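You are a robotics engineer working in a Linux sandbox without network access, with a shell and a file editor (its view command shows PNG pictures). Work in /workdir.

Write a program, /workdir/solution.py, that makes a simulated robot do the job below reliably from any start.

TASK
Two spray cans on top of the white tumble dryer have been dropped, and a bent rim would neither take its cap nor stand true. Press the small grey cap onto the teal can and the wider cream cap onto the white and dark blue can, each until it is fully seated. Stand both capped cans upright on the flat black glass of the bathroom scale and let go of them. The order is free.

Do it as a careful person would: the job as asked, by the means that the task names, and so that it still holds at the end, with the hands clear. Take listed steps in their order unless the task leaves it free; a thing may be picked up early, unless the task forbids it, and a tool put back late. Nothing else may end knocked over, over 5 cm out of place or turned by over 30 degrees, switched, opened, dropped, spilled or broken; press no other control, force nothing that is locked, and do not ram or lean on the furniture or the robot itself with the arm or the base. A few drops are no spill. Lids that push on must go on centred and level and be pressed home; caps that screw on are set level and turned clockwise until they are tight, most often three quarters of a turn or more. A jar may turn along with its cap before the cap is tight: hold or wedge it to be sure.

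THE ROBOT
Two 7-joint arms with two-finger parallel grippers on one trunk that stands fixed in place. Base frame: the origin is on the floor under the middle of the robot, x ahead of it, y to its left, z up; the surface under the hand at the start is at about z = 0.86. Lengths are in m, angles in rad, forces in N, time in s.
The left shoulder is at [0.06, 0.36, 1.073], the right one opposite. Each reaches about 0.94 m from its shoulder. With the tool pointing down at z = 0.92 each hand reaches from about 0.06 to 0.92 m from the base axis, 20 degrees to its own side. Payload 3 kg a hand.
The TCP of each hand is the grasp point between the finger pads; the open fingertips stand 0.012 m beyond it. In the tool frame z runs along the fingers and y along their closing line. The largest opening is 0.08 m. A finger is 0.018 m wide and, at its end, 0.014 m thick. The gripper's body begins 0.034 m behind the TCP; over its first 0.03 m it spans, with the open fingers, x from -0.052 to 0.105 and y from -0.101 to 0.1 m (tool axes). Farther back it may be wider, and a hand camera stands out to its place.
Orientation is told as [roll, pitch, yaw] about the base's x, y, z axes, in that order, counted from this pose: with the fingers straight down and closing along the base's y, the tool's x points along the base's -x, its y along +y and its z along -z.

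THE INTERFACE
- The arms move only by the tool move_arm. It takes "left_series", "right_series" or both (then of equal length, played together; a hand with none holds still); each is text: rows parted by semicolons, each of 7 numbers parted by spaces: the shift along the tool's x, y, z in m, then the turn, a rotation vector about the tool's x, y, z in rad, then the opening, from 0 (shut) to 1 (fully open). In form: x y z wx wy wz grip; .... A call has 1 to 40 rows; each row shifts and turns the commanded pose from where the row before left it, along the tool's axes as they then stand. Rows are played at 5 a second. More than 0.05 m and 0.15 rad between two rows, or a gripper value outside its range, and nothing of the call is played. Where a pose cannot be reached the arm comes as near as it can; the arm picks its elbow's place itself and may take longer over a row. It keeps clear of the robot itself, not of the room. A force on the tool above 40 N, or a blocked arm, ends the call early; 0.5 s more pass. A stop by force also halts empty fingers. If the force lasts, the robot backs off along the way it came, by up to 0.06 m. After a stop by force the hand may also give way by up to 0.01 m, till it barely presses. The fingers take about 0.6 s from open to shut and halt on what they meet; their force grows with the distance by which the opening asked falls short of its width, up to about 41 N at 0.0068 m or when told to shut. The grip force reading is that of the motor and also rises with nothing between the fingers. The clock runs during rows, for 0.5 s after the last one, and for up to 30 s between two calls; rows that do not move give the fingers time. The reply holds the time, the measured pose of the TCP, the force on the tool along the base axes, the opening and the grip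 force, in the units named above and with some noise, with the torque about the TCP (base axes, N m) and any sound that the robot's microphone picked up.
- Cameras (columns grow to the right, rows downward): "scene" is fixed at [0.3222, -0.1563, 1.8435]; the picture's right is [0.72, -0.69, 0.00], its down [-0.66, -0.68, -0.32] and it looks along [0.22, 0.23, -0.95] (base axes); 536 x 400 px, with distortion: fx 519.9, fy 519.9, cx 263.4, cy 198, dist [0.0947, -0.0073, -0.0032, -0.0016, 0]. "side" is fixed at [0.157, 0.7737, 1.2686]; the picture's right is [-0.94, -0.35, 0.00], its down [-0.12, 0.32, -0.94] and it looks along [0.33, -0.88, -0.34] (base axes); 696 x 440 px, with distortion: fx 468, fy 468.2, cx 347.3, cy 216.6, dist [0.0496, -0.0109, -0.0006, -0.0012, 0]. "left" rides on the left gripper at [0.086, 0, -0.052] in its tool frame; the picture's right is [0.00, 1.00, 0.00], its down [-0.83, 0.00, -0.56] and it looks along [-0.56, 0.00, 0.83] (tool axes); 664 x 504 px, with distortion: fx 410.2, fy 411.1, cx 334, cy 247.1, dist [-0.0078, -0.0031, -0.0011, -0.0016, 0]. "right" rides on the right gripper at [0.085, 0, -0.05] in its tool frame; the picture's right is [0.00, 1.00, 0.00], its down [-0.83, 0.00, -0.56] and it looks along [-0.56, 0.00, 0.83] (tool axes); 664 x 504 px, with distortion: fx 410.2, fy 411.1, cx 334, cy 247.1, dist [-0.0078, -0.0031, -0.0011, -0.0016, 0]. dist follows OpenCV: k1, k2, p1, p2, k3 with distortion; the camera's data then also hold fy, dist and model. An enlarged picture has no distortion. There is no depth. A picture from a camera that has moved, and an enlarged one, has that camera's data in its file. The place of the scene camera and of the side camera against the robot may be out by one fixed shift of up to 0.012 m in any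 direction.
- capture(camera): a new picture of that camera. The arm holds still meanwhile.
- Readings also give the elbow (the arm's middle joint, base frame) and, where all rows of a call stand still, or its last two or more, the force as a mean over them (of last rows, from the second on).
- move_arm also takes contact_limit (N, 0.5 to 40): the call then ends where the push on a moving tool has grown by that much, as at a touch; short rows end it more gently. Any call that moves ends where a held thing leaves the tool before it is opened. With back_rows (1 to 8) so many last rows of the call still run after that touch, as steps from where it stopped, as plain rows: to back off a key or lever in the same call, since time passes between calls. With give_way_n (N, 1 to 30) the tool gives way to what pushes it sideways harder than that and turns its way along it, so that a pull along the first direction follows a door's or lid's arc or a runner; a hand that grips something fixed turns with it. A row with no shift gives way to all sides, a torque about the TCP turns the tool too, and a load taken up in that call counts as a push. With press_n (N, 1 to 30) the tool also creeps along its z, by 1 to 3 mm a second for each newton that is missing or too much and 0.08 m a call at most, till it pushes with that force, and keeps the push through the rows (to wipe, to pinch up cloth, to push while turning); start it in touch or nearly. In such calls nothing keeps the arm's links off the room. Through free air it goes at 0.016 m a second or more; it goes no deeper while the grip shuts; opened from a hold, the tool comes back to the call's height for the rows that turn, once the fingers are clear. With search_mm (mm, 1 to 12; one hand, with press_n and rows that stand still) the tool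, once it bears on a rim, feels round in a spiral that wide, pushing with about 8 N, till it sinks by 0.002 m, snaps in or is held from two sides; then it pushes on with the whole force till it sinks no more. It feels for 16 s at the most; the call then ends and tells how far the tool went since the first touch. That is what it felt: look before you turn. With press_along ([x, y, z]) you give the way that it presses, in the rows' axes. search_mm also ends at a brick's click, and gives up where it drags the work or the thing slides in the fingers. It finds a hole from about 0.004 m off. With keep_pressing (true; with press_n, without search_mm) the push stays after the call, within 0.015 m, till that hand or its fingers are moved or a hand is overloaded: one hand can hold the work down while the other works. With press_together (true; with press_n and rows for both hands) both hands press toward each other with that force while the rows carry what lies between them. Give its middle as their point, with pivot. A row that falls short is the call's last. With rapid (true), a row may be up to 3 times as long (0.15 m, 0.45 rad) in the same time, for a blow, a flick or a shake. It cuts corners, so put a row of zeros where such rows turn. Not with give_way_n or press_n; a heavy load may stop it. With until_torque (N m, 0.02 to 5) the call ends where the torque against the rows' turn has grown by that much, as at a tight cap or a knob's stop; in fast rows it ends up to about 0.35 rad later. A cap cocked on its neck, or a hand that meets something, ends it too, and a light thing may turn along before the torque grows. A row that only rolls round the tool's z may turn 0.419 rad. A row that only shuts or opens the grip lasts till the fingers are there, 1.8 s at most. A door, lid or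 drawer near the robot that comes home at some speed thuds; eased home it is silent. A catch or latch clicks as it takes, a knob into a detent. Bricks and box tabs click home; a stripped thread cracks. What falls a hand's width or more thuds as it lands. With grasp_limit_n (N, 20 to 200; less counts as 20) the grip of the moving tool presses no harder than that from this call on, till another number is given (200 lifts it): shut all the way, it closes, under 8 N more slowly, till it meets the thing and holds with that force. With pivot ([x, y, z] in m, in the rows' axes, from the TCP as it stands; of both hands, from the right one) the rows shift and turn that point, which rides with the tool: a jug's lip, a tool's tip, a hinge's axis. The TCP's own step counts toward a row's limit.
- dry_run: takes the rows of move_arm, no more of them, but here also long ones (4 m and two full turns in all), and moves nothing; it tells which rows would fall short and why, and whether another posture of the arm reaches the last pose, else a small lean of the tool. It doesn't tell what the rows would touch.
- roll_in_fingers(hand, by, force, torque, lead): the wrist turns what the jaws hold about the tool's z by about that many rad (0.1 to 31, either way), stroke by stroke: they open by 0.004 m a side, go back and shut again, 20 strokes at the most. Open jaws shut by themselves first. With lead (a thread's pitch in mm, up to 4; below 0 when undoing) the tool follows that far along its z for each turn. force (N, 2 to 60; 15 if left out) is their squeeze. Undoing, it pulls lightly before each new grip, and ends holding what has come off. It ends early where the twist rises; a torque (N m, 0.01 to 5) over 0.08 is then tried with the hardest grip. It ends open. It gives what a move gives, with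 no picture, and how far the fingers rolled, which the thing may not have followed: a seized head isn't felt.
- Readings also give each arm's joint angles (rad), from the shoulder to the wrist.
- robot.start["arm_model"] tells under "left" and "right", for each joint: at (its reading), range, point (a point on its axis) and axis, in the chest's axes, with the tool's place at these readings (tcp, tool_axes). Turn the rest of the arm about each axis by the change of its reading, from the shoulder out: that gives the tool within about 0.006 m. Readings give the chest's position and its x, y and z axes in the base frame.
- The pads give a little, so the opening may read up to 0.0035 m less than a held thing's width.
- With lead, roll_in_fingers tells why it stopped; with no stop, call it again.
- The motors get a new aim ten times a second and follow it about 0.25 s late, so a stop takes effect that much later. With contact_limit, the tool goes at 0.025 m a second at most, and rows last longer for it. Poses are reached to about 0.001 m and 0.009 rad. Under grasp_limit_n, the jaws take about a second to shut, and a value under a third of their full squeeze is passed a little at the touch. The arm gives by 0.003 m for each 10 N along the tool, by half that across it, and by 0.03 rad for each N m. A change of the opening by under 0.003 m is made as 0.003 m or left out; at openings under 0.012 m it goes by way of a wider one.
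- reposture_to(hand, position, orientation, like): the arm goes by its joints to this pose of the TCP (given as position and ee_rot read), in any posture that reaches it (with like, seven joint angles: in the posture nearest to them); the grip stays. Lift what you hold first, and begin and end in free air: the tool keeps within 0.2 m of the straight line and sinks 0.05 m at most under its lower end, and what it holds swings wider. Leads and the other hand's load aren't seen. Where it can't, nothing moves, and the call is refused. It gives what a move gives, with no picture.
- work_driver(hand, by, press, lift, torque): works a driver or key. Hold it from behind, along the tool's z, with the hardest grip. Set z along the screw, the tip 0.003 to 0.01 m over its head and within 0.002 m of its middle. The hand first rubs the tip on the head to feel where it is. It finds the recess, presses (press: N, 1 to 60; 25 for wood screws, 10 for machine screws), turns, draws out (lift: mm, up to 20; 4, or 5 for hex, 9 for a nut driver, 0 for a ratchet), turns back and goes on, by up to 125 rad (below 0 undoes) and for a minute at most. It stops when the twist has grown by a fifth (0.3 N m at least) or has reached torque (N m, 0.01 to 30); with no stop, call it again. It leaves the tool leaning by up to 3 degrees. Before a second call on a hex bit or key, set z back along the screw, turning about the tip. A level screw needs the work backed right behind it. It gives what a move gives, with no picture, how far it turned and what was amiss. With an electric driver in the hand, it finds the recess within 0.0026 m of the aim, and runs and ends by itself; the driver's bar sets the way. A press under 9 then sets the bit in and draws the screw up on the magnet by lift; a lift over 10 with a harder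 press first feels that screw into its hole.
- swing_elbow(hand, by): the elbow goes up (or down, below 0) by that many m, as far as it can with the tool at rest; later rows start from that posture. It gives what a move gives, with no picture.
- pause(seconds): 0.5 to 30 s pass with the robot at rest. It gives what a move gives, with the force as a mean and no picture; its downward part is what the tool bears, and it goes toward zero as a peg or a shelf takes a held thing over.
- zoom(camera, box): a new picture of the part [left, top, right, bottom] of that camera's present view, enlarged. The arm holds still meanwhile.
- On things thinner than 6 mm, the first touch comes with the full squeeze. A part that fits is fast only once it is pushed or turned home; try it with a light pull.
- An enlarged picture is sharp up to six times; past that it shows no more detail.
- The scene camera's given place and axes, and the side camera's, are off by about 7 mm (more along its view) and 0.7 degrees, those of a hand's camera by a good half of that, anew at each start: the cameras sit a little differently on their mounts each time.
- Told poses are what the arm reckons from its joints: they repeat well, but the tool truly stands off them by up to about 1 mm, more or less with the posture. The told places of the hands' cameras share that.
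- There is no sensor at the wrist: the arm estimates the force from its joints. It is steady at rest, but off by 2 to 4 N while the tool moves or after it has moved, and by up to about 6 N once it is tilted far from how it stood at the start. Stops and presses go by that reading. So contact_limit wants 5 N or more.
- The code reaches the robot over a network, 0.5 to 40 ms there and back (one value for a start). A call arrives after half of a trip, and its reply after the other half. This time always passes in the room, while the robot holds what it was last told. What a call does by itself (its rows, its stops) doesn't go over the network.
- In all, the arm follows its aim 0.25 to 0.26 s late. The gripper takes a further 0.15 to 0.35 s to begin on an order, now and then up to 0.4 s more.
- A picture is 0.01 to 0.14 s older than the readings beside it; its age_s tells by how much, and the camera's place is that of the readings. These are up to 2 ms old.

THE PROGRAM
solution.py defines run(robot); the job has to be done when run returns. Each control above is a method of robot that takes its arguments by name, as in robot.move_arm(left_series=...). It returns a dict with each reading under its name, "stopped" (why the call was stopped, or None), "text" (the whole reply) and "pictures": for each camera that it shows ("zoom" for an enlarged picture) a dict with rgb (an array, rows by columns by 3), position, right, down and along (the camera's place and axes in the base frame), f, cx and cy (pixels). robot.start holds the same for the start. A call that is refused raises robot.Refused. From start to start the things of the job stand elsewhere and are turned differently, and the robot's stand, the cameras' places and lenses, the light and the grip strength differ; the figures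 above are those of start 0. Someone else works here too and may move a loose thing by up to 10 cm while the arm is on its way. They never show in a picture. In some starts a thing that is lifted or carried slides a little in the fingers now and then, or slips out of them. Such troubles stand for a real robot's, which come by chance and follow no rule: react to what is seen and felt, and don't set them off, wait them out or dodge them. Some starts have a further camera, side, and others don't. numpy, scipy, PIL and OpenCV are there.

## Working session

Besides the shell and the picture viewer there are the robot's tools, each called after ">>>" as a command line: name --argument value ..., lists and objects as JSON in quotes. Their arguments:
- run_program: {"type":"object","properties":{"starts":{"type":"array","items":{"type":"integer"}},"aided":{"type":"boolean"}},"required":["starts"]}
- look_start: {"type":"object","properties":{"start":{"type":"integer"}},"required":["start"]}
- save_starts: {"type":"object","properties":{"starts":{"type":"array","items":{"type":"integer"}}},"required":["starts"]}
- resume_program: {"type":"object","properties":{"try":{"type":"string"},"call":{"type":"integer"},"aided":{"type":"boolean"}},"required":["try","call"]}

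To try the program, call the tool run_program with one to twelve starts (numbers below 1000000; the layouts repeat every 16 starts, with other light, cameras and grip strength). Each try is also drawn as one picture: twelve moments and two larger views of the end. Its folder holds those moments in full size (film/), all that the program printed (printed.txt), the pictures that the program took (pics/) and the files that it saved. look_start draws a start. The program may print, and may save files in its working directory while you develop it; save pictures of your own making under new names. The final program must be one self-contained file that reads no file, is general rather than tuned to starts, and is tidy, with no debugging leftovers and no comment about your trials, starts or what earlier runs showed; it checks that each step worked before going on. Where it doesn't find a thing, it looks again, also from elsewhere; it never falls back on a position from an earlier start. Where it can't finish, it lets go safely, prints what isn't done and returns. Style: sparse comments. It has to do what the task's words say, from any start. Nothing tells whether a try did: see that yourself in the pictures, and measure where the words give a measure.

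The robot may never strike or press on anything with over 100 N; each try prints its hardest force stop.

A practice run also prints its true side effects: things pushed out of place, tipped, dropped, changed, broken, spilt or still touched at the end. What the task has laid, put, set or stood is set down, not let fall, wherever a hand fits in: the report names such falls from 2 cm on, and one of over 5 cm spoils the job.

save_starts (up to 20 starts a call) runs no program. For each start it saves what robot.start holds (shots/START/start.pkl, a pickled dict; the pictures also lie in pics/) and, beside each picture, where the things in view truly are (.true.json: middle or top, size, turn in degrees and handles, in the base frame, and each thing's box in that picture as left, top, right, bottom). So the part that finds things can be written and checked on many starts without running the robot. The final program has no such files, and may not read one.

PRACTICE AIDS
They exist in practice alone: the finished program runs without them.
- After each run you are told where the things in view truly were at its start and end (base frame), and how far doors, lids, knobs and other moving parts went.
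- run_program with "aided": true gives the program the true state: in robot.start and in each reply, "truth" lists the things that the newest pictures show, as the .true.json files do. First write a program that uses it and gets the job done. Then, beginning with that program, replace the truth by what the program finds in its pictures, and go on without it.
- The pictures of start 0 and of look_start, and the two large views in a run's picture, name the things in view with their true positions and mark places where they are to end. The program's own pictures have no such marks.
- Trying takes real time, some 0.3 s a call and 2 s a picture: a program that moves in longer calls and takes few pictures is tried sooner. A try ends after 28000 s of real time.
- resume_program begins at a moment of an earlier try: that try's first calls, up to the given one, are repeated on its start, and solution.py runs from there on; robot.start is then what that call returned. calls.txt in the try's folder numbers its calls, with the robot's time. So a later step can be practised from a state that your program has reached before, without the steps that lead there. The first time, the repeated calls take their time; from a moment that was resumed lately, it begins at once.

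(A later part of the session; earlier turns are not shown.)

```bash
cd /workdir && cat src/sight.py
```

```text
import cv2
from world import *


# Each thing's rims from the foot up: height, radius, and how plainly the rim shows (-1: never).
RIMS = {
    "teal can": [(0, 0.0267, 1), (0.025, 0.0267, 1), (0.1516, 0.0267, 0), (0.166, 0.0226, 1), (0.172, 0.0178, 1),
                 (0.172, 0.0162, -1), (0.1793, 0.0162, 1), (0.1793, 0.003, -1), (0.184, 0.003, -1),
                 (0.184, 0.0067, 0), (0.1972, 0.0067, 1)],
    "blue can": [(0, 0.0266, 1), (0.16, 0.0266, 1), (0.163, 0.0266, 0), (0.176, 0.0204, 0), (0.1795, 0.016, -1),
                 (0.183, 0.016, 1), (0.183, 0.0129, 1), (0.183, 0.008, -1), (0.193, 0.008, 0.5)],
    "grey cap": [(0, 0.0188, 1), (0.0406, 0.0188, 1)],
    "cream cap": [(0, 0.0278, 1), (0.048, 0.0274, 0), (0.0503, 0.0268, 0.5)],
}
# The least product of edge fit and tint fit at which a thing counts as seen from afar; the least close edge fit.
PLAIN = {"teal can": 0.05, "blue can": 0.025, "cream cap": 0.07, "grey cap": 0.11}
CLOSE_FIT = 0.23


def blur(image, sigma):
    return cv2.GaussianBlur(image, (0, 0), sigma)


def ramp(value, low, high):
    return np.clip((value - low) / (high - low), 0, 1).astype(np.float32)


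class View:
    """One picture, freed of its lens's distortion, with the edges and tints that it shows."""

    def __init__(self, picture):
        self.position = np.array(picture["position"], float)
        self.axes = np.array([picture["right"], picture["down"], picture["along"]], float).T
        self.focal = np.array([picture["f"], picture.get("fy", picture["f"])], float)
        self.centre = np.array([picture["cx"], picture["cy"]], float)
        self.rgb = picture["rgb"].astype(np.float32)
        self.size = self.rgb.shape[1::-1]
        if np.any(picture.get("dist", 0)):
            lens = np.r_[np.c_[np.diag(self.focal), self.centre], [[0, 0, 1]]]
            maps = cv2.initUndistortRectifyMap(lens, np.array(picture["dist"], float), None, lens, self.size, cv2.CV_32FC1)
            self.rgb = cv2.remap(self.rgb, *maps, cv2.INTER_CUBIC, borderMode=cv2.BORDER_REPLICATE).clip(0, 255)
        self.open = self.range = np.full(self.rgb.shape[:2], 9, np.float32)
        self.ridges = {0: self.find_ridges()}
        self.smooth = blur(self.rgb, 1.0) + 10
        self.light = np.log(self.smooth.mean(2) / np.percentile(self.smooth.mean(2), 85)).astype(np.float32)
        self.white = ramp(self.light, -1.3, -0.6)
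        self.likeness = {}

    def find_ridges(self):
        """Sharp edges as vectors of twice their angle, of much the same length whatever the contrast."""
        red, green, blue = cv2.split(self.rgb)
        colour = blur(cv2.merge([(red + green + blue) / 3, 1.2 * (red - green), 1.2 * (green - blue)]), 1.0)
        gx, gy = cv2.Sobel(colour, -1, 1, 0, scale=1 / 8), cv2.Sobel(colour, -1, 0, 1, scale=1 / 8)
        xx, yy, xy = (gx * gx).sum(2), (gy * gy).sum(2), (gx * gy).sum(2)
        size = np.sqrt(xx + yy)
        around = blur(size, 3)
        weight = np.maximum(size - around, 0) / (around + 0.5) / (xx + yy + 1e-6)
        return cv2.merge([weight * (yy - xx), -2 * weight * xy])

    def balance(self, points):
        """Rates each pixel's likeness to each thing, by its tint against the white top that holds the points."""
        pixels = self.project(points)
        pixels = pixels[self.sees(points, pixels)]
        if len(pixels) < 150:
            return
        tint = -np.diff(np.log(self.smooth), axis=2)
        light = self.light - np.percentile(self.sample(self.light, pixels), 70)
        terms = np.c_[np.ones(len(pixels)), self.sample(light.astype(np.float32), pixels)]
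        tints = self.sample(tint, pixels)
        cast = np.array([np.median(tints, 0), (0, 0)])
        for _ in range(6):
            weight = (terms[:, 1] > -1) / (1 + (np.linalg.norm(tints - terms @ cast, axis=1) / 0.02) ** 2)
            cast = np.linalg.solve(terms.T * weight @ terms + np.diag([1e-6, 0.002 * weight.sum()]), terms.T * weight @ tints)
        red, yellow = np.moveaxis(tint - cast[0] - light.clip(-1, 0.3)[..., None] * cast[1], 2, 0)
        pale = ramp(np.hypot(red, yellow), 0.25, 0.17)
        self.likeness = {
            "teal can": ramp(-red, 0.2, 0.4) * ramp(yellow - 0.6 * red, 0, 0.12),
            "blue can": ramp(-yellow, 0.2, 0.45) * ramp(-red, 0.1, 0.25),
            "cream cap": pale * ramp(yellow - red, 0.01, 0.04) * ramp(yellow, 0.015, 0.05) * ramp(light, -1.1, -0.7),
            "grey cap": pale * ramp(-red - yellow, 0.025, 0.07) * ramp(light, -1.0, -0.7),
            "grey on black": pale * ramp(light, -1.4, -1.1) * ramp(light, -0.1, -0.3)}

    def project(self, points):
        local = (points - self.position) @ self.axes
        return local[..., :2] / np.maximum(local[..., 2:], 1e-3) * self.focal + self.centre

    def sample(self, image, pixels):
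        flat = pixels.astype(np.float32).reshape(-1, 2).clip(-9, 9999)
        padded = np.zeros((-(-len(flat) // 1000) * 1000, 2), np.float32)
        padded[:len(flat)] = flat
        values = cv2.remap(image, padded.reshape(-1, 1000, 2), None, cv2.INTER_LINEAR)
        return values.reshape(len(padded), -1)[:len(flat)].reshape(pixels.shape[:-1] + image.shape[2:])

    def distance(self, points):
        return (points - self.position) @ self.axes[:, 2]

    def behind(self, solids):
        """The range of sight that the robot and these solids (each as its corners) leave."""
        sight = self.open.copy()
        for solid in sorted(solids, key=lambda solid: -self.distance(solid).mean()):
            solid = solid[self.distance(solid) > 0.01]
            if len(solid) > 2:
                hull = cv2.convexHull(self.project(solid).clip(-5000, 5000).astype(np.int32))
                cv2.fillConvexPoly(sight, hull, float(self.distance(solid).mean()))
        return np.minimum(sight, self.open)

    def sees(self, points, pixels):
        return self.sample(self.range, pixels) > np.maximum(self.distance(points), 0.01)

    def read(self, image, points):
        pixels = self.project(points)
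        return self.sample(image, pixels), self.sees(points, pixels)

    def match(self, points, tangents, slack):
        """How well an edge runs through each point, give or take the slack, and whether it is in sight."""
        pixels = self.project(points)
        way = unit(self.project(points + 1e-4 * tangents) - pixels)
        width = slack * self.focal[0] / max(0.05, self.distance(points).mean())
        level = 0 if width < 0.8 else round(2 * np.log2(width)) + 1
        if level not in self.ridges:
            sigma = 2 ** ((level - 1) / 2)
            self.ridges[level] = blur(self.ridges[0], sigma) * np.float32(np.hypot(1, sigma / 1.2))
        ridge = self.sample(self.ridges[level], pixels)
        fit = ridge[..., 0] * (way[..., 0] ** 2 - way[..., 1] ** 2) + ridge[..., 1] * 2 * way[..., 0] * way[..., 1]
        return np.tanh(fit), self.sees(points, pixels)


def lines(ends, count):
    """Points and tangents along line segments."""
    ends = np.array(ends, float)
    first, run = ends[..., :1, :], ends[..., 1:, :] - ends[..., :1, :]
    points = first + run * ((np.arange(count) + 0.5) / count)[:, None]
    shape = (*ends.shape[:-3], -1, 3)
    return points.reshape(shape), np.broadcast_to(unit(run), points.shape).reshape(shape)


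def grid(*spans):
    """All combinations of offsets, each given as (reach, step)."""
    axes = [np.arange(-round(reach / step), round(reach / step) + 1) * step for reach, step in spans]
    return np.stack(np.meshgrid(*axes, indexing="ij"), -1).reshape(-1, len(spans))


def search(score, start, *stages):
    """Coarse to fine search; each stage is a list of (reach, step), the first step setting the slack."""
    best = np.array(start, float)
    for spans in stages:
        trials = best + grid(*spans)
        scores = np.concatenate([score(trials[k:k + 1500], 0.6 * spans[0][1]) for k in range(0, len(trials), 1500)])
        best = trials[np.argmax(scores)]
    return best, scores.max()


def pooled(samples, weights=1):
    """The mean of (values, in sight) pairs; what is out of sight counts a little against it."""
    total = sum((value * seen * weights).sum(-1) for value, seen in samples)
    count = sum((0.85 * seen * weights + 0.15 * weights).sum(-1) for _, seen in samples)
    return total / (count + 1e-9)


def agreement(views, points, tangents, slack, weights=1):
    return pooled([view.match(points, tangents, slack) for view in views], weights)


def shade(views, points):
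    return pooled([view.read(view.white, points) for view in views])


# The edges of one open finger that its hand's camera sees, in the tool frame.
FINGER_EDGES = np.array([
    [(0.009, 0.053, 0.01), (0.009, 0.039, 0.01)], [(0.009, 0.0492, 0.009), (0.009, 0.0492, -0.004)],
    [(0.009, 0.0541, 0.009), (0.009, 0.0541, -0.004)], [(0.009, 0.0482, -0.005), (-0.009, 0.0482, -0.005)],
    [(-0.009, 0.048, -0.0049), (-0.009, 0.041, -0.0049)], [(-0.009, 0.0401, -0.004), (-0.009, 0.0401, 0.001)]])


def find_mount(picture, position, axes):
    """How a hand's camera truly sits on the tool, from a picture of the open fingers."""
    view = View(picture)
    place, look = view.position, view.axes = (view.position - position) @ axes, axes.T @ view.axes
    points, tangents = lines(np.r_[FINGER_EDGES, FINGER_EDGES * (1, -1, 1)], 8)

    def score(trials, slack):
        rays = points - place - trials[:, None, :3] @ look.T
        return agreement([view], place + rays - np.cross(trials[:, None, 3:] * look[:, 2], rays), tangents, slack)

    best, quality = search(score, np.zeros(4), [(0.0108, 0.0012)] * 2 + [(0.02, 0.002), (0, 1)],
                           [(0.002, 0.0005)] * 3 + [(0.016, 0.008)], [(0.0006, 0.00015)] * 3 + [(0.006, 0.002)])
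    return (place + look @ best[:3], turn(best[3] * look[:, 2]) @ look) if quality > 0.3 else (place, look)


def outline(shape, foot, axis, eye, count=24):
    """The rims and side lines of a round thing as an eye sees them: points, tangents and weights."""
    height, radius, rim = np.array(shape).T
    foot, axis = np.broadcast_arrays(foot, axis)
    level = ((eye - foot) * axis).sum(-1, keepdims=True)
    toward = eye - foot - level * axis
    away = np.linalg.norm(toward, axis=-1, keepdims=True) + 1e-9
    frame = np.stack([toward / away, np.cross(axis, toward / away), axis], -2)
    rise, fall = np.diff(np.r_[0, height, height[-1]]), -np.diff(np.r_[0, radius, 0])
    # Band k, the one below rim k, faces the eye where the cosine of the way round exceeds its limit.
    limit = (np.r_[radius, 0] * rise - fall * (level - np.r_[height, height[-1]])) / (away * rise + 1e-9)
    k, angle = [a.ravel() for a in np.meshgrid(np.flatnonzero(rim >= 0), (np.arange(count) + 0.5) * 2 * np.pi / count)]
    cos, sin = np.cos(angle), np.sin(angle)
    points = [np.c_[radius[k] * cos, radius[k] * sin, height[k]] + 0 * level[..., None]]
    tangents = [np.c_[-sin, cos, 0 * cos] + 0 * level[..., None]]
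    below, above = cos > limit[..., k], cos > limit[..., k + 1]
    weights = [radius[k] * 2 * np.pi / count * np.where(below & above, rim[k], below | above)]
    steps = max(2, count // 4)
    k, share, side = [a.ravel() for a in np.meshgrid(np.flatnonzero(rise > 0.003), (np.arange(steps) + 0.5) / steps, (-1, 1))]
    cos = limit[..., k].clip(-1, 1)
    sin, out = side * np.sqrt(1 - cos ** 2), radius[k] + share * fall[k]
    points.append(np.stack([out * cos, out * sin, height[k] - share * rise[k] + 0 * cos], -1))
    tangents.append(unit(np.stack([-fall[k] * cos, -fall[k] * sin, rise[k] + 0 * cos], -1)))
    ray = unit(np.concatenate([away, 0 * away, level], -1)[..., None, :] - points[-1])
    weights.append(np.minimum(rise[k], 0.06) / steps * (sin != 0) * np.linalg.norm(np.cross(ray, tangents[-1]), axis=-1))
    points, tangents, weights = np.concatenate(points, -2), np.concatenate(tangents, -2), np.concatenate(weights, -1)
    ray = np.concatenate([away, 0 * away, level], -1)[..., None, :] - points
    nearest = -(points * ray)[..., :2].sum(-1, keepdims=True) / (ray[..., :2] ** 2).sum(-1, keepdims=True)
    bands = np.flatnonzero(rise > 0)
    low, high = [(height[k] - points[..., 2:]) / (ray[..., 2:] + 1e-9) for k in (bands - 1, bands)]
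    share = np.clip(nearest, np.minimum(low, high), np.maximum(low, high))
    passing = np.hypot(points[..., :1] + share * ray[..., :1], points[..., 1:2] + share * ray[..., 1:2])
    hidden = ((share > 1e-4) & (passing < np.minimum(radius[bands - 1], radius[bands]) - 0.0003)).any(-1)
    return foot[..., None, :] + points @ frame, tangents @ frame, weights * ~hidden


def rings(place, radius, low, high):
    across = unit(np.cross(place.axis, (0.6, 0.1, 0.8)))
    angle = np.arange(20)[:, None] * np.pi / 10
    ring = radius * (np.cos(angle) * across + np.sin(angle) * np.cross(place.axis, across))
    return np.r_[place.at(low) + ring, place.at(high) + ring]


def solids_of(world, name, place):
    solids = []
    for radius, length in world.solids(name):
        marks = np.linspace(0, length, int(length / 0.07) + 2)
        solids += [rings(place, radius + 0.001, low, high) for low, high in zip(marks, marks[1:])]
    return solids


def finger_solids(position, axes, gap):
    tip = [(x, y, z) for x in (-0.011, 0.011) for y, z in ((-0.003, 0.012), (0.016, 0.012), (-0.003, -0.007), (0.017, -0.007))]
    root = [(x, y, z) for x in (-0.012, 0.012) for y, z in ((0.006, -0.004), (0.018, -0.004), (0.012, -0.036), (0.034, -0.036))]
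    return [position + ((np.array(part) + (0, gap / 2, 0)) * (1, side, 1)) @ axes.T for part in (tip, root) for side in (-1, 1)]


def rectangle(half):
    """Points and tangents along the edge of a level rectangle about the origin."""
    corners = np.array([(1, 1, 0), (-1, 1, 0), (-1, -1, 0), (1, -1, 0)]) * (*np.broadcast_to(half, 2), 0)
    return lines(np.stack([corners, np.roll(corners, -1, 0)], 1), 12)


def laid(trials, height, points, tangents):
    """The points and tangents, turned and shifted by each trial's (x, y, yaw)."""
    axes = turn(-trials[:, 2:] * UP)
    return np.c_[trials[:, :2], np.full(len(trials), height)][:, None] + points @ axes, tangents @ axes


def find_slab(views, half, height, dark, spans):
    """A level rectangle that is dark on white, or else white; and how well its edges show."""
    edge, along = rectangle(half)
    inner = np.r_[edge[1::3] * 0.85, edge[1::6] * 0.4]

    def score(trials, slack):
        inside, outside = [shade(views, laid(trials, height, points, along[:1])[0]) for points in (inner, edge[1::3] * 1.17)]
        fit = agreement(views, *laid(trials, height, edge[::2], along[::2]), slack)
        return fit + (outside - inside if dark else inside)

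    best, _ = search(score, (0.6, 0.1, 0), spans)
    best, quality = search(lambda trials, slack: agreement(views, *laid(trials, height, edge, along), slack),
                           best, [(0.024, 0.006)] * 2 + [(0.12, 0.02)])
    return Slab((*best[:2], height), best[2]), quality


def find_scale(views):
    return find_slab(views, SCALE_HALF, DRYER_HEIGHT + SCALE_HEIGHT, True, [(0.32, 0.02), (0.5, 0.02), (0.78, 0.13)])


def square_up(views, pivots, world):
    """Fits the dryer, the scale and each camera's turn about its pivot to all views at once."""
    slabs, edges = (world.dryer, world.scale), (rectangle(DRYER_HALF), rectangle(SCALE_HALF))

    def score(trials, slack):
        parts = [laid(trials[:, 3 * k:3 * k + 3], slabs[k].top[2], *edges[k]) for k in (0, 1)]
        points, tangents = [np.concatenate(part, 1) for part in zip(*parts)]
        total = -(trials[:, 6:] ** 2 * np.tile((150, 600), len(views))).sum(1)
        for k, (view, pivot) in enumerate(zip(views, pivots)):
            twist = trials[:, 6 + 2 * k:8 + 2 * k] @ view.axes[:, :2].T
            facing = (np.cross(tangents, UP) * (view.position - points)).sum(-1)
            total += agreement([view], points - np.cross(twist[:, None], points - pivot), tangents, slack, facing < 0.15)
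        return total

    start = np.r_[world.dryer.top[:2], world.dryer.yaw, world.scale.top[:2], world.scale.yaw, np.zeros(2 * len(views))]
    best, _ = refine(score, start, [0.006, 0.006, 0.01] * 2 + [0.005] * 2 * len(views), np.geomspace(0.01, 0.002, 24))
    world.dryer, world.scale = [Slab((*best[3 * k:3 * k + 2], slabs[k].top[2]), best[3 * k + 2]) for k in (0, 1)]
    return [turn(view.axes[:, :2] @ twist) for view, twist in zip(views, best[6:].reshape(-1, 2))]


def refine(score, start, spread, slacks):
    """Searches many linked quantities at once, by drawing trials round the best ones so far."""
    random = np.random.default_rng(0)
    best, root = np.array(start, float), np.diag(spread)
    for slack in slacks:
        steps = random.normal(size=(300, len(best))) @ root
        steps = steps[np.argsort(-score(best + steps, slack))[:30]]
        best += steps.mean(0)
        root = np.linalg.cholesky(0.8 * steps.T @ steps / 30 + 0.2 * root.T @ root).T
    return best, score(best[None], slacks[-1])[0]


def shape_of(world, name):
    if name not in world.capped:
        return RIMS[name]
    return [rim for rim in RIMS[name] if rim[0] < SEAT[name]] + [(SEAT[name] + h, r, w) for h, r, w in RIMS[CAP_OF[name]]]


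def resting(world, name, trials, stance):
    """Feet and axes of a thing that stands (1), lies (0) or is upside down (-1) at each (x, y, heading)."""
    axis = stance * UP + (stance == 0) * heading(trials[:, 2])
    middle = trials * (1, 1, 0)
    middle[:, 2] = world.floor(middle) + (world.height(name) / 2 if stance else radius_of(name))
    return middle - axis * world.height(name) / 2, axis


def edge_fit(views, shape, feet, axes, slack, count=24):
    """How well the outline shows at each place, in the views taken together."""
    total = whole = 1e-9
    for view in views:
        points, tangents, weights = outline(shape, feet, axes, view.position, count)
        fit, seen = view.match(points, tangents, slack)
        total, whole = total + (fit * seen * weights).sum(-1), whole + ((0.85 * seen + 0.15) * weights).sum(-1)
    return total / whole


def tint_fit(views, world, name, feet, axes):
    """How far the side that faces each view has the thing's colour."""
    heights = {"teal can": (0.04, 0.075, 0.11, 0.14), "blue can": (0.005, 0.005, 0.08, 0.14, 0.152)}.get(
        name, np.array([0.25, 0.55, 0.85]) * height_of(name))
    height, angle = [a.reshape(-1, 1) for a in np.meshgrid(heights, (-0.6, 0, 0.6))]
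    samples = []
    for view in views:
        side = unit(np.cross(axes, view.position - feet))[:, None]
        points = feet[:, None] + height * axes[:, None] + 0.8 * radius_of(name) * (
            np.sin(angle) * side + np.cos(angle) * np.cross(side, axes[:, None]))
        value, seen = view.read(view.likeness[name], points)
        if name == "grey cap":
            value = np.where(world.off_scale(feet)[:, None] < 0, view.read(view.likeness["grey on black"], points)[0], value)
        samples.append((value, seen))
    return pooled(samples)


def hunt(views, world, name, stance):
    """The likeliest place of a thing on the whole dryer."""
    step = 0.006 if stance else 0.012
    trials = grid((DRYER_HALF[0], step), (DRYER_HALF[1], step), (0, 1)) @ world.dryer.axes.T + world.dryer.top * (1, 1, 0)
    trials = np.concatenate([trials + turned * UP for turned in np.arange(1 if stance else 24) * np.pi / 12])
    feet, axes = resting(world, name, trials, stance)
    tint = tint_fit(views, world, name, feet, axes) * (world.things_distance(feet + 0.02 * axes, (name,)) > 0.01)
    likely = np.argsort(-tint)[:2500 if name in CAN_OF else 500]
    score = edge_fit(views, shape_of(world, name), feet[likely], axes[likely], 0.6 * step, 12) + 0.25 * tint[likely]
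    return Place(feet[likely[np.argmax(score)]], axes[likely[np.argmax(score)]])


def fit_near(views, world, name, place, stages, lowest=0):
    """The best place of a resting thing near the given one, judged by its part above that height."""
    stance = 0 if place.lying else np.sign(place.axis[2])
    shape, height = shape_of(world, name), world.height(name)
    if lowest:
        shape = [(lowest, shape[0][1], -1)] + [rim for rim in shape if rim[0] > lowest]
    best, fit = search(lambda trials, slack: edge_fit(views, shape, *resting(world, name, trials, stance), slack),
                       (*place.at(height / 2)[:2], np.arctan2(place.axis[1], place.axis[0])),
                       *[[(reach, step)] * 2 + [(3 * reach / height * place.lying, 3 * step / height)] for reach, step in stages])
    feet, axes = resting(world, name, best[None], stance)
    return Place(feet[0], axes[0]), fit


def spot(views, world, name, place):
    """A thing's place near the given one, and how plainly its outline and colour show there (1: just enough)."""
    place, fit = fit_near(views, world, name, place, [(0.009, 0.003)])
    return place, fit * tint_fit(views, world, name, place.foot[None], place.axis[None])[0] / PLAIN[name]


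def openness(view, name, end):
    """How much brighter a cap's rim is than what lies inside it: an open end shows its shaded wall."""
    rim, inside = [view.read(view.light, rings(end, radius_of(name) - inset, 0, 0)) for inset in (0.0014, 0.0045)]
    return np.median(rim[0] - inside[0]) if (rim[1] & inside[1]).mean() > 0.7 else None


def study(view, world, name, middle):
    """How a cap rests near that point, how well that fits, and how squarely one of its ends is seen."""
    height = height_of(name)
    guesses = [Place(middle - axis * height / 2, axis) for axis in (UP, heading(0), heading(np.pi / 2))]
    place, fit = max((fit_near([view], world, name, guess, [(0.015, 0.0025), (0.0024, 0.0008)]) for guess in guesses),
                     key=lambda found: found[1])
    if (view.position - place.foot) @ place.axis < 0:
        place = Place(place.at(height), -place.axis)
    end = Place(place.at(RIMS[name][-1][0]), place.axis)
    hollow = openness(view, name, end)
    if hollow is None:
        return place, fit, 0
    facing = unit(view.position - end.foot) @ end.axis
    return Place(place.at(height), -place.axis) if hollow > 0.04 and facing > 0.2 else place, fit, facing


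def fit_held(view, shape, hold, position, axes, squeeze):
    """Where a thing, squeezed oval, sits in the fingers: it may have slid, most likely along its axis."""
    view, across, oval = copy.copy(view), np.cross((0, 1, 0), hold.axis), np.array([1, squeeze, 1])
    view.position, view.axes = (view.position - position) @ axes / oval, oval[:, None] * axes.T @ view.axes

    def posed(trials):
        tip = turn(trials[:, 2:] * (0, 1, 0))
        foot = hold.foot + trials[:, :1] * hold.axis + trials[:, 1:2] * across
        return (tip @ foot[..., None])[..., 0], tip @ hold.axis

    def score(trials, slack):
        doubt = np.tanh(np.abs(trials) / (0.004, 0.001, 0.03)) @ (0.03, 0.12, 0.1)
        return edge_fit([view], shape, *posed(trials), slack) - doubt

    best, quality = search(score, (-0.009, 0, 0), [(0.018, 0.001), (0.012, 0.001), (0.2, 0.1)],
                           [(0.001, 0.00025), (0.001, 0.0005), (0.075, 0.025)])
    foot, axis = posed(best[None])
    return hold._replace(foot=foot[0], axis=axis[0]), quality
```

```bash
cd /workdir && cat data.py ov.py ov2.py ev7.py lay.py mont.py tr.sh src/h_zoom.py; ls runs; ls runs/$(ls runs | tail -1)
```

```text
import sys,pickle,glob,cv2,numpy as np
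sys.path.insert(0,'/workdir/src')
from plan import *
NAMES={'air freshener bottle':'teal can','air freshener can':'blue can','air freshener cap':'grey cap','lid':'cream cap'}
def load(run):
    L=pickle.load(open(run+'/log.pkl','rb')); return L['start'],L['log']
def pic(e):
    p=dict(e['pic']); p['rgb']=cv2.imdecode(p.pop('png'),1); return p
def tool(rd,h):
    return np.array(rd[h+'_position']),Rot.from_euler('xyz',rd[h+'_ee_rot']).as_matrix()@DOWN_TOOL
def cam(p): return np.array(p['position']),np.array([p['right'],p['down'],p['along']]).T
def world_of(e):
    w=World(); w.dryer=Slab(e['dryer'][0]-(0 if e.get('v') else np.array([.01,0,0])),e['dryer'][1]); w.scale=Slab(*e['scale']); w.capped=set(e['capped']); w.places={k:Place(*v) for k,v in e['places'].items()}; return w
RUNS=sorted(glob.glob('/workdir/runs/007_*')+glob.glob('/workdir/runs/008_*'))
RUNS2=sorted(glob.glob('/workdir/runs/012_start12[012]'))
from data import *
from sight import *
def mounts(st,log):
    M={}
    for h in HANDS:
        e=[e for e in log if e['cam']==h][0]; M[h]=find_mount(pic(e),*tool(e['reading'],h))
    return M
def mview(M,e):
    v=View(pic(e)); h=e['cam']
    if h in HANDS:
        p,R=v.tool=tool(e['reading'],h); v.position,v.axes=p+R@M[h][0],R@M[h][1]
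        v.open=v.range=v.behind(finger_solids(p,R,e['reading'][h+'_finger_gap']))
    return v
def draw(v,pts,w,im=None,col=(0,0,255),k=1):
    if im is None: im=cv2.resize(v.rgb[...,::-1].astype(np.uint8),None,fx=k,fy=k,interpolation=cv2.INTER_CUBIC)
    for (x,y),a in zip((v.project(pts)+.5)*k-.5,np.broadcast_to(w,len(pts))):
        if a>0 and abs(x)+abs(y)<1e4: cv2.circle(im,(int(round(x*16)),int(round(y*16))),16,col,-1,cv2.LINE_AA,4)
    return im
PROF={'teal can':[(0,.027,1),(.024,.027,1),(.15,.027,0),(.165,.0228,1),(.172,.0185,1),(.172,.0165,0),(.18,.0165,1),(.18,.007,0),(.199,.007,1)],
'blue can':[(0,.0285,1),(.157,.0285,1),(.161,.0285,0),(.182,.0165,0),(.184,.0165,1),(.184,.008,0),(.195,.008,1)],
'grey cap':[(0,.019,1),(.041,.019,1)],'cream cap':[(0,.0285,1),(.05,.0285,0),(.052,.0265,1)]}
def prep(M,e,skip=None):
    h=e['cam']; v=mview(M,e); w=world_of(e); p,R=v.tool
    sol=[s for n,pl in w.places.items() if n!=skip for s in solids_of(w,n,pl)]
    if e['hold'] and e['hand']==h and e['hold'][0]!=skip: sol+=solids_of(w,e['hold'][0],held_place(Hold(*e['hold']),p,R))
    v.range=v.behind(sol); return v,w
def calibrated(st,log):
    M=mounts(st,log); u=World(); E=[[e for e in log if e['cam']==h][0] for h in HANDS]; V=[mview(M,e) for e in E]
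    u.scale,q=find_scale(V)
    for v in V: v.range=v.behind([np.array([u.scale.point(x,y) for x in(-.16,.16) for y in(-.16,.16)])])
    u.dryer,q2=find_slab(V,DRYER_HALF,.85,False,[(.24,.02),(.3,.02),(.3,.06)])
    for v in V: v.range=v.open
    for h,e,v,T in zip(HANDS,E,V,square_up(V,[v.tool[0] for v in V],u)):
        p=pic(e); p['right'],p['down'],p['along']=(T@v.axes).T; p['position']=v.tool[0]+T@(v.position-v.tool[0]); M[h]=find_mount(p,*v.tool)
    return M,u
import os
def cached(r):
    st,log=load(r); f=r+'/cal.pkl'
    if not os.path.exists(f): pickle.dump(calibrated(st,log),open(f,'wb'))
    return (st,log,*pickle.load(open(f,'rb')))
def top_points(u):
    g=grid((.27,.012),(.28,.012),(0,1))@u.dryer.axes.T+u.dryer.top; return g[u.off_scale(g)>.02]
from ov import *
PROF={'teal can':[(0,.0267,1),(.0247,.0267,1),(.151,.0267,0),(.166,.0226,1),(.172,.0179,1),(.172,.0162,0),(.1792,.0162,1),(.1792,.003,0),(.183,.003,0),(.183,.0069,0),(.1972,.0069,1)],
'blue can':[(0,.0272,1),(.16,.0272,1),(.164,.0272,0),(.1756,.0204,0),(.181,.016,0),(.1825,.016,1),(.1825,.013,1),(.1825,.008,0),(.1927,.008,1)],
'grey cap':[(0,.0188,1),(.0408,.0188,1)],'cream cap':[(0,.0278,1),(.0497,.0278,0),(.0518,.0267,1)]}
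def crop(v,pts,w,size=420):
    px=v.project(pts[w>0]); c=(px.min(0)+px.max(0))/2; k=size/(np.ptp(px,axis=0).max()*1.25)
    M=np.array([[k,0,size/2-k*c[0]],[0,k,size/2-k*c[1]]]); im=cv2.warpAffine(v.rgb[...,::-1].astype(np.uint8),M,(size,size),flags=cv2.INTER_CUBIC)
    for x,y in px@M[:,:2].T+M[:,2]: cv2.circle(im,(int(round(x*16)),int(round(y*16))),14,(0,0,255),-1,cv2.LINE_AA,4)
    return im
def sheet(ims,cols,out='m.png'):
    while len(ims)%cols: ims.append(0*ims[0])
    cv2.imwrite(out,np.vstack([np.hstack(ims[i:i+cols]) for i in range(0,len(ims),cols)]))
if __name__=='__main__':
  ims=[]
  for n in ('cream cap','blue can'):
    for r in RUNS[::4]:
        st,log=load(r); M=mounts(st,log)
        e=[e for e in log if e['cam'] in HANDS and e['tag']=='close '+n and n in e['places'] and n not in e['capped']][0]
        v,w=prep(M,e,n); f=e['places'][n][0]; pts,t,w=outline(PROF[n],f,UP,v.position,36)
        if n in CAP_OF: w=w*(pts[:,2]>f[2]+.13)
        b,s=search(lambda g,sl:agreement([v],pts+np.c_[g,0*g[:,0]][:,None],t,sl,w),[0,0],[(.003,.0006)]*2,[(.0006,.00015)]*2)
        pts=pts+np.r_[b,0]; ims.append(crop(v,pts,w*v.sees(pts,v.project(pts)))); print(n,b.round(4),round(s,2))
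  sheet(ims,4)
from ov2 import *
import sight
np.set_printoptions(precision=2,suppress=True,linewidth=200)
H=[]
def spy(view,name,end,f=sight.openness):
    h=f(view,name,end); H.append(h); return h
sight.openness=spy
for r in RUNS2+sorted(glob.glob('runs/013_*'))+RUNS:
    st,log=load(r)
    if len(log)<6: continue
    st,log,M,u=cached(r); o=[]
    for e in log:
        if e['cam'] in HANDS and e['tag'].startswith(('fallen','close')) and e['tag'].endswith('cap'):
            n=e['tag'].split(' ',1)[1]; v,w=prep(M,e,n); pl=w.places[n]
            P,q,fc=study(v,w,n,pl.at(height_of(n)/2)+(.005,-.006,0))
            o.append('%s%d dot %.2f e%.0f q%.2f f%.2f h%s|'%(n[0],round(pl.axis[2]),P.axis@pl.axis,1000*np.linalg.norm(P.at(height_of(n)/2)-pl.at(height_of(n)/2)),q,fc,H[-1] and '%.2f'%H[-1]))
    print(r[-3:],*o,flush=True)
import sys,json,glob,pickle; sys.path.insert(0,'src')
from plan import *
NAMES={'air freshener bottle':'teal can','air freshener can':'blue can','air freshener cap':'grey cap','lid':'cream cap'}
DXY={0:(0,0),1:(.1,0),2:(.05,0),3:(.05,0),4:(.1,0),5:(.05,0),6:(.05,0),7:(.05,.05),8:(.05,0),9:(0,0),10:(0,.05),11:(.05,.05),12:(.05,0),13:(.1,0),14:(.05,.05),15:(0,.05)}
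def mk(dxy,scale,pos):
    w=World(); w.dryer=Slab([0.58+dxy[0],0.11+dxy[1],0.85],0); w.scale=Slab([*scale,0.874],0)
    for n,p in pos.items(): w.places[n]=Place([*p,0.85])
    return w
def layout(s):
    th={}
    for f in glob.glob(f'shots/{s%16}/pics/*.true.json'):
        for t in json.load(open(f))['things']: th[t['name']]=t
    sc=np.array(th['bathroom scale pan']['top'][:2])+(0.018,0)
    pos={NAMES[n]:t['centre'][:2] for n,t in th.items() if n in NAMES}
    pos.setdefault('cream cap',sc+(0.1,-0.23))
    return mk(DXY[s%16],sc,pos)
def synth(seed):
    r=np.random.default_rng(seed); dxy=np.array([r.choice([0,.05,.1],p=[.3,.5,.2]),r.choice([0,.05],p=[.7,.3])])
    while True:
        sc=np.array([r.uniform(.46,.73),r.choice([.24,r.uniform(.17,.29)])])+dxy
        pos={'grey cap':np.array([.42,-.12])+dxy,'cream cap':sc+(0.1,-0.23),'teal can':np.array([r.uniform(.34,.58),r.uniform(-.14,.14)])+dxy,'blue can':np.array([r.uniform(.45,.81),r.uniform(-.145,.05)])+dxy}
        if r.random()<0.4:
            n=r.choice(list(pos)); a=r.uniform(0,6.28); pos[n]=pos[n]+r.uniform(.04,.1)*np.array([np.cos(a),np.sin(a)])
        w=mk(dxy,sc,pos); P=np.array([p.foot for p in w.places.values()])
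        D=np.linalg.norm(P[:,None]-P,axis=2)+np.eye(4)
        if D.min()>0.075 and w.off_scale(P).min()>0.03 and (np.abs(w.dryer.local(P)[:,:2])<DRYER_HALF-0.03).all() and P[:,0].max()<0.89: return w
def simulate(pl,w):
    out=[]
    for it in range(8):
        if all(w.finished(c) for c in CAP_OF): return True,out
        st=pl.next_step(w,pl.posture,pl.hub)
        if st is None: return False,out
        out.append('%s%s %s %d y%.1f>%.1f c%.1f'%(st.name[:1]+st.name[-3:],'^' if seats(w,st) else '>' if w.off_scale(st.goal.foot)<0 else '~',st.hand[0],round(np.degrees(st.grip)),st.pick[3],st.put[3],st.cost))
        w=w.after_capping(CAN_OF[st.name]) if seats(w,st) else w.after(st.name,st.goal)
    return False,out
if __name__=='__main__':
    import time
    st=pickle.load(open('shots/0/start.pkl','rb'))
    for s in map(int,sys.argv[1:]):
        t=time.time(); pl=Planner(st); ok,out=simulate(pl,layout(s) if s<16 else synth(s))
        print(s,'OK' if ok else 'FAIL','%.0fs'%(time.time()-t),' | '.join(out),flush=True)
import sys,cv2,numpy as np
def mont(files,out,cols,w=500):
    ims=[]
    for f in files:
        im=cv2.imread(f)
        if im is None: im=np.zeros((300,400,3),np.uint8)
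        h=int(w*0.76)
        s=min(w/im.shape[1],h/im.shape[0])
        im=cv2.resize(im,None,fx=s,fy=s,interpolation=cv2.INTER_AREA)
        c=np.zeros((h,w,3),np.uint8); c[:im.shape[0],:im.shape[1]]=im[:h,:w]
        cv2.putText(c,f[-34:],(3,14),0,0.45,(0,255,255),1)
        ims.append(c)
    while len(ims)%cols: ims.append(np.zeros_like(ims[0]))
    cv2.imwrite(out,np.vstack([np.hstack(ims[i:i+cols]) for i in range(0,len(ims),cols)]))
if __name__=='__main__':
    mont(sys.argv[4:],sys.argv[1],int(sys.argv[2]),int(sys.argv[3]))
sed -E 's/ T \[[^]]*\]//; s/stop stopped in (row [0-9]+)([^;]*);[^[]*/STOP \1 \2/; s/"stopped in row.*"//; s/stops so far: //; s/stop None //; s/\(right hand\): //; s/the force on the tool changed by as much as was asked/contact/; s/, / /g' $1 | cut -c1-${2:-230}
def _harness(job,spy):
    def proj(P,X):
        d=np.array(X)-P['position']; z=d@P['along']; x=d@P['right']/z; y=d@P['down']/z
        k1,k2,p1,p2,k3=P['dist']; r=x*x+y*y; g=1+k1*r+k2*r*r
        return P['cx']+P['f']*x*g,P['cy']+P['fy']*y*g
    def zoom(cam,X,k):
        P=spy.capture(camera=cam)['pictures'][cam]; u,v=proj(P,X); h,w=P['rgb'].shape[:2]
        u=np.clip(u,w/2/k,w-w/2/k); v=np.clip(v,h/2/k,h-h/2/k)
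        spy.zoom(camera=cam,box=[int(u-w/2/k),int(v-h/2/k),int(u+w/2/k),int(v+h/2/k)])
    def work():
        job.begin(); w=job.world; job.hand='right'
        spy.zoom(camera='right',box=[20,340,230,500])
        for n in ('teal can','blue can'):
            f=w.places[n].foot; yaw=0.9; spy.tag=n
            job.travel([np.r_[f[:2]-0.13*heading(yaw)[:2],1.12,yaw,0.7]])
            zoom('right',f+[0,0,.172],2.6)
            zoom('side',f+[0,0,.1],3.2)
        job.park()
    job.work=work
002_start0
003_start0
004_start0
004_start16
004_start32
005_start16
005_start32
006_start12
006_start3
007_start100
007_start101
007_start102
007_start103
007_start96
007_start97
007_start98
007_start99
008_start104
008_start105
008_start106
008_start107
008_start108
008_start109
008_start110
008_start111
009_start106
010_start104
012_start120
012_start121
012_start122
012_start123
013_start128
013_start129
013_start131
013_start133
013_start135
013_start140
calls.txt
film
film.png
log.pkl
pics
printed.txt
solution.py
trace.txt
```

View /workdir/start0/pics/000_scene.png

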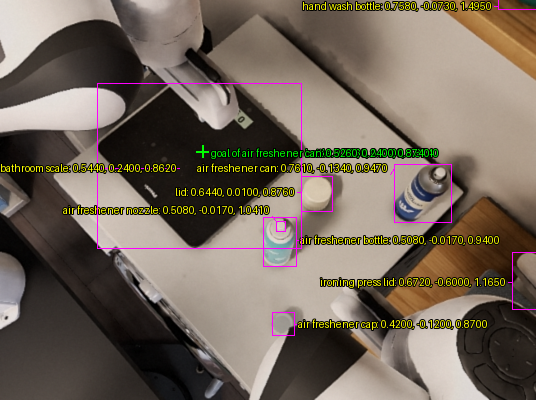

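```bash
cd /workdir && for r in runs/*; do if grep -q "left the tool" $r/trace.txt 2>/dev/null; then echo == $r; grep -B2 -m1 "left the tool" $r/trace.txt | cut -c1-200; fi; done; for r in runs/007_start103 runs/008_start104 runs/008_start106 runs/009* runs/010*; do echo == $r; head -c 500 $r/printed.txt; done; grep -h "snap" runs/00[78]*/trace.txt | awk '{print $2}' | sort | uniq -c
```

```text
== runs/005_start16
grip t 12.3 [0.4202, -0.1203, 0.8749] [-0.003, 0.002, 0.899] F [0.6, -1.9, 0.4] T [0.17, -0.1, 0.14] gap 0.0352 21.4 q [0.387, 0.042, 0.197, 2.625, -0.026, 0.476, -0.29] stop None []
 t 14.6 [0.4196, -0.1203, 1.1101] [-0.003, 0.002, 0.899] F [1.2, -0.5, 0.3] T [0.01, -0.07, 0.05] gap 0.0352 20.4 q [0.398, -0.384, 0.173, 2.365, 0.066, 1.155, -0.367] stop None []
 t 15.9 [0.4877, -0.0388, 1.1106] [-0.003, 0.004, 0.899] F [1.5, -3.0, 0.9] T [0.15, 0.08, 0.08] gap 0.0 15.9 q [0.405, -0.066, 0.234, 2.04, 0.01, 1.168, -0.264] stop stopped in row 4 (right hand): th
== runs/008_start106
33 <module>/take/fingers r 51.6 [0.7989, -0.08, 1.0499] [-0.0, 0.61, 2.98] F [1.2, -1.8, -1.8] g 0.0567 35.2 q [0.5, 0.6, -0.1, 1.5, -0.4, 0.6, -2.3] 
34 shift/move r 53.4 [0.7992, -0.0799, 1.065] [-0.0, 0.61, 2.98] F [2.2, -1.5, -2.2] g 0.0561 32.4 q [0.5, 0.5, -0.1, 1.5, -0.4, 0.6, -2.3] 
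35 shift/bring/move r 59.5 [0.6243, 0.2369, 1.0891] [0.01, 0.61, -3.1] F [1.7, -2.6, -0.6] g 0.0 25.9 q [0.9, 0.7, -0.0, 1.1, -0.5, 0.9, -2.1] ['heard: thud', 'stopped in row 28 (right hand): the held
== runs/012_start123
11 do/take/fingers r 22.6 [0.4702, -0.0701, 0.875] [0.01, 0.96, 2.2] F [-2.9, -0.9, 0.6] g 0.0342 27.8 q [0.9, 0.4, -0.0, 2.2, -1.0, 1.2, -0.6] 
12 shift/move r 24.3 [0.4701, -0.0702, 0.8934] [0.01, 0.96, 2.2] F [-2.0, -1.0, -1.0] g 0.0341 28.3 q [0.9, 0.3, -0.0, 2.2, -1.0, 1.2, -0.6] 
13 shift/bring/move r 27.4 [0.4768, -0.009, 1.0655] [0.0, 0.7, 2.11] F [-1.2, -1.7, 0.1] g 0.0 14.9 q [0.9, 0.1, 0.0, 2.0, -0.7, 1.4, -1.0] ['heard: thud', 'stopped in row 12 (right hand): the held th
== runs/013_start129
33 do/take/fingers r 84.8 [0.6748, 0.1833, 0.8932] [0.0, 0.87, 2.93] F [0.1, -1.7, 3.4] g 0.0342 29.3 q [0.9, 1.0, -0.1, 1.2, -1.0, 0.8, -1.4] 
34 shift/move r 86.6 [0.6741, 0.1827, 0.912] [0.0, 0.87, 2.93] F [0.2, -0.7, 1.9] g 0.0342 28.8 q [0.9, 0.9, -0.1, 1.2, -1.0, 0.8, -1.4] 
35 shift/bring/move r 92.4 [0.5376, 0.0351, 1.1036] [0.0, -0.01, 1.88] F [1.2, -1.4, 1.5] g 0.0 20.6 q [0.6, 0.2, 0.1, 1.7, -0.0, 1.2, -1.2] ['heard: thud', 'stopped in row 26 (right hand): the held t
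== runs/013_start140
11 do/take/fingers r 23.1 [0.7301, -0.0543, 0.8859] [-0.0, -0.61, 2.27] F [-1.0, 1.5, 2.9] g 0.0518 30.2 q [0.4, 1.0, -0.2, 1.0, 0.7, 1.5, -2.2] 
12 shift/move r 24.8 [0.7298, -0.0544, 0.905] [-0.0, -0.61, 2.27] F [-1.9, 1.3, -2.0] g 0.0518 30.7 q [0.4, 1.0, -0.2, 1.0, 0.7, 1.5, -2.2] 
13 shift/bring/move r 29.3 [0.5805, -0.0988, 1.0952] [0.0, -0.29, 1.44] F [0.7, 1.1, 0.0] g 0.0 7.3 q [0.8, 0.0, -0.4, 2.0, 0.3, 1.0, -1.2] ['heard: thud', 'stopped in row 19 (right hand): the held th
== runs/007_start103
held off grey cap [ 0.0007  0.0007 -0.0085] 0
trouble: the grey cap does not go on
== runs/008_start104
held off grey cap [-0.0002  0.0004 -0.0066] 0
== runs/008_start106
trouble: stopped in row 28 (right hand): the held thing left the tool; the commanded pose is now the measured one
== runs/009_start106
51.6 [0.799, -0.0799, 1.0498] 0.0567 35.1 [1.2, -1.8, -1.8] [([0.799, -0.08, 0.948], 0), ([0.799, -0.08, 1.04], 0)] None
53.2 [0.7994, -0.0801, 1.0646] 0.0561 32.3 [1.8, -1.6, -1.9] [([0.799, -0.08, 0.948], 0), ([0.799, -0.079, 1.04], 0)] None
54.5 [0.7792, -0.0446, 1.0684] 0.0561 32.7 [1.9, -1.5, -4.9] [([0.779, -0.045, 0.951], 0), ([0.779, -0.044, 1.043], 0)] None
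55.6 [0.759, -0.0103, 1.0719] 0.0561 32.7 [0.8, -3.0, -4.3] [([0.759, -0.01, 0.955], 0), ([0.759, -0.01, 1.047], 0)] None
56.7 [0.7== runs/010_start104
     30 cap/press
```

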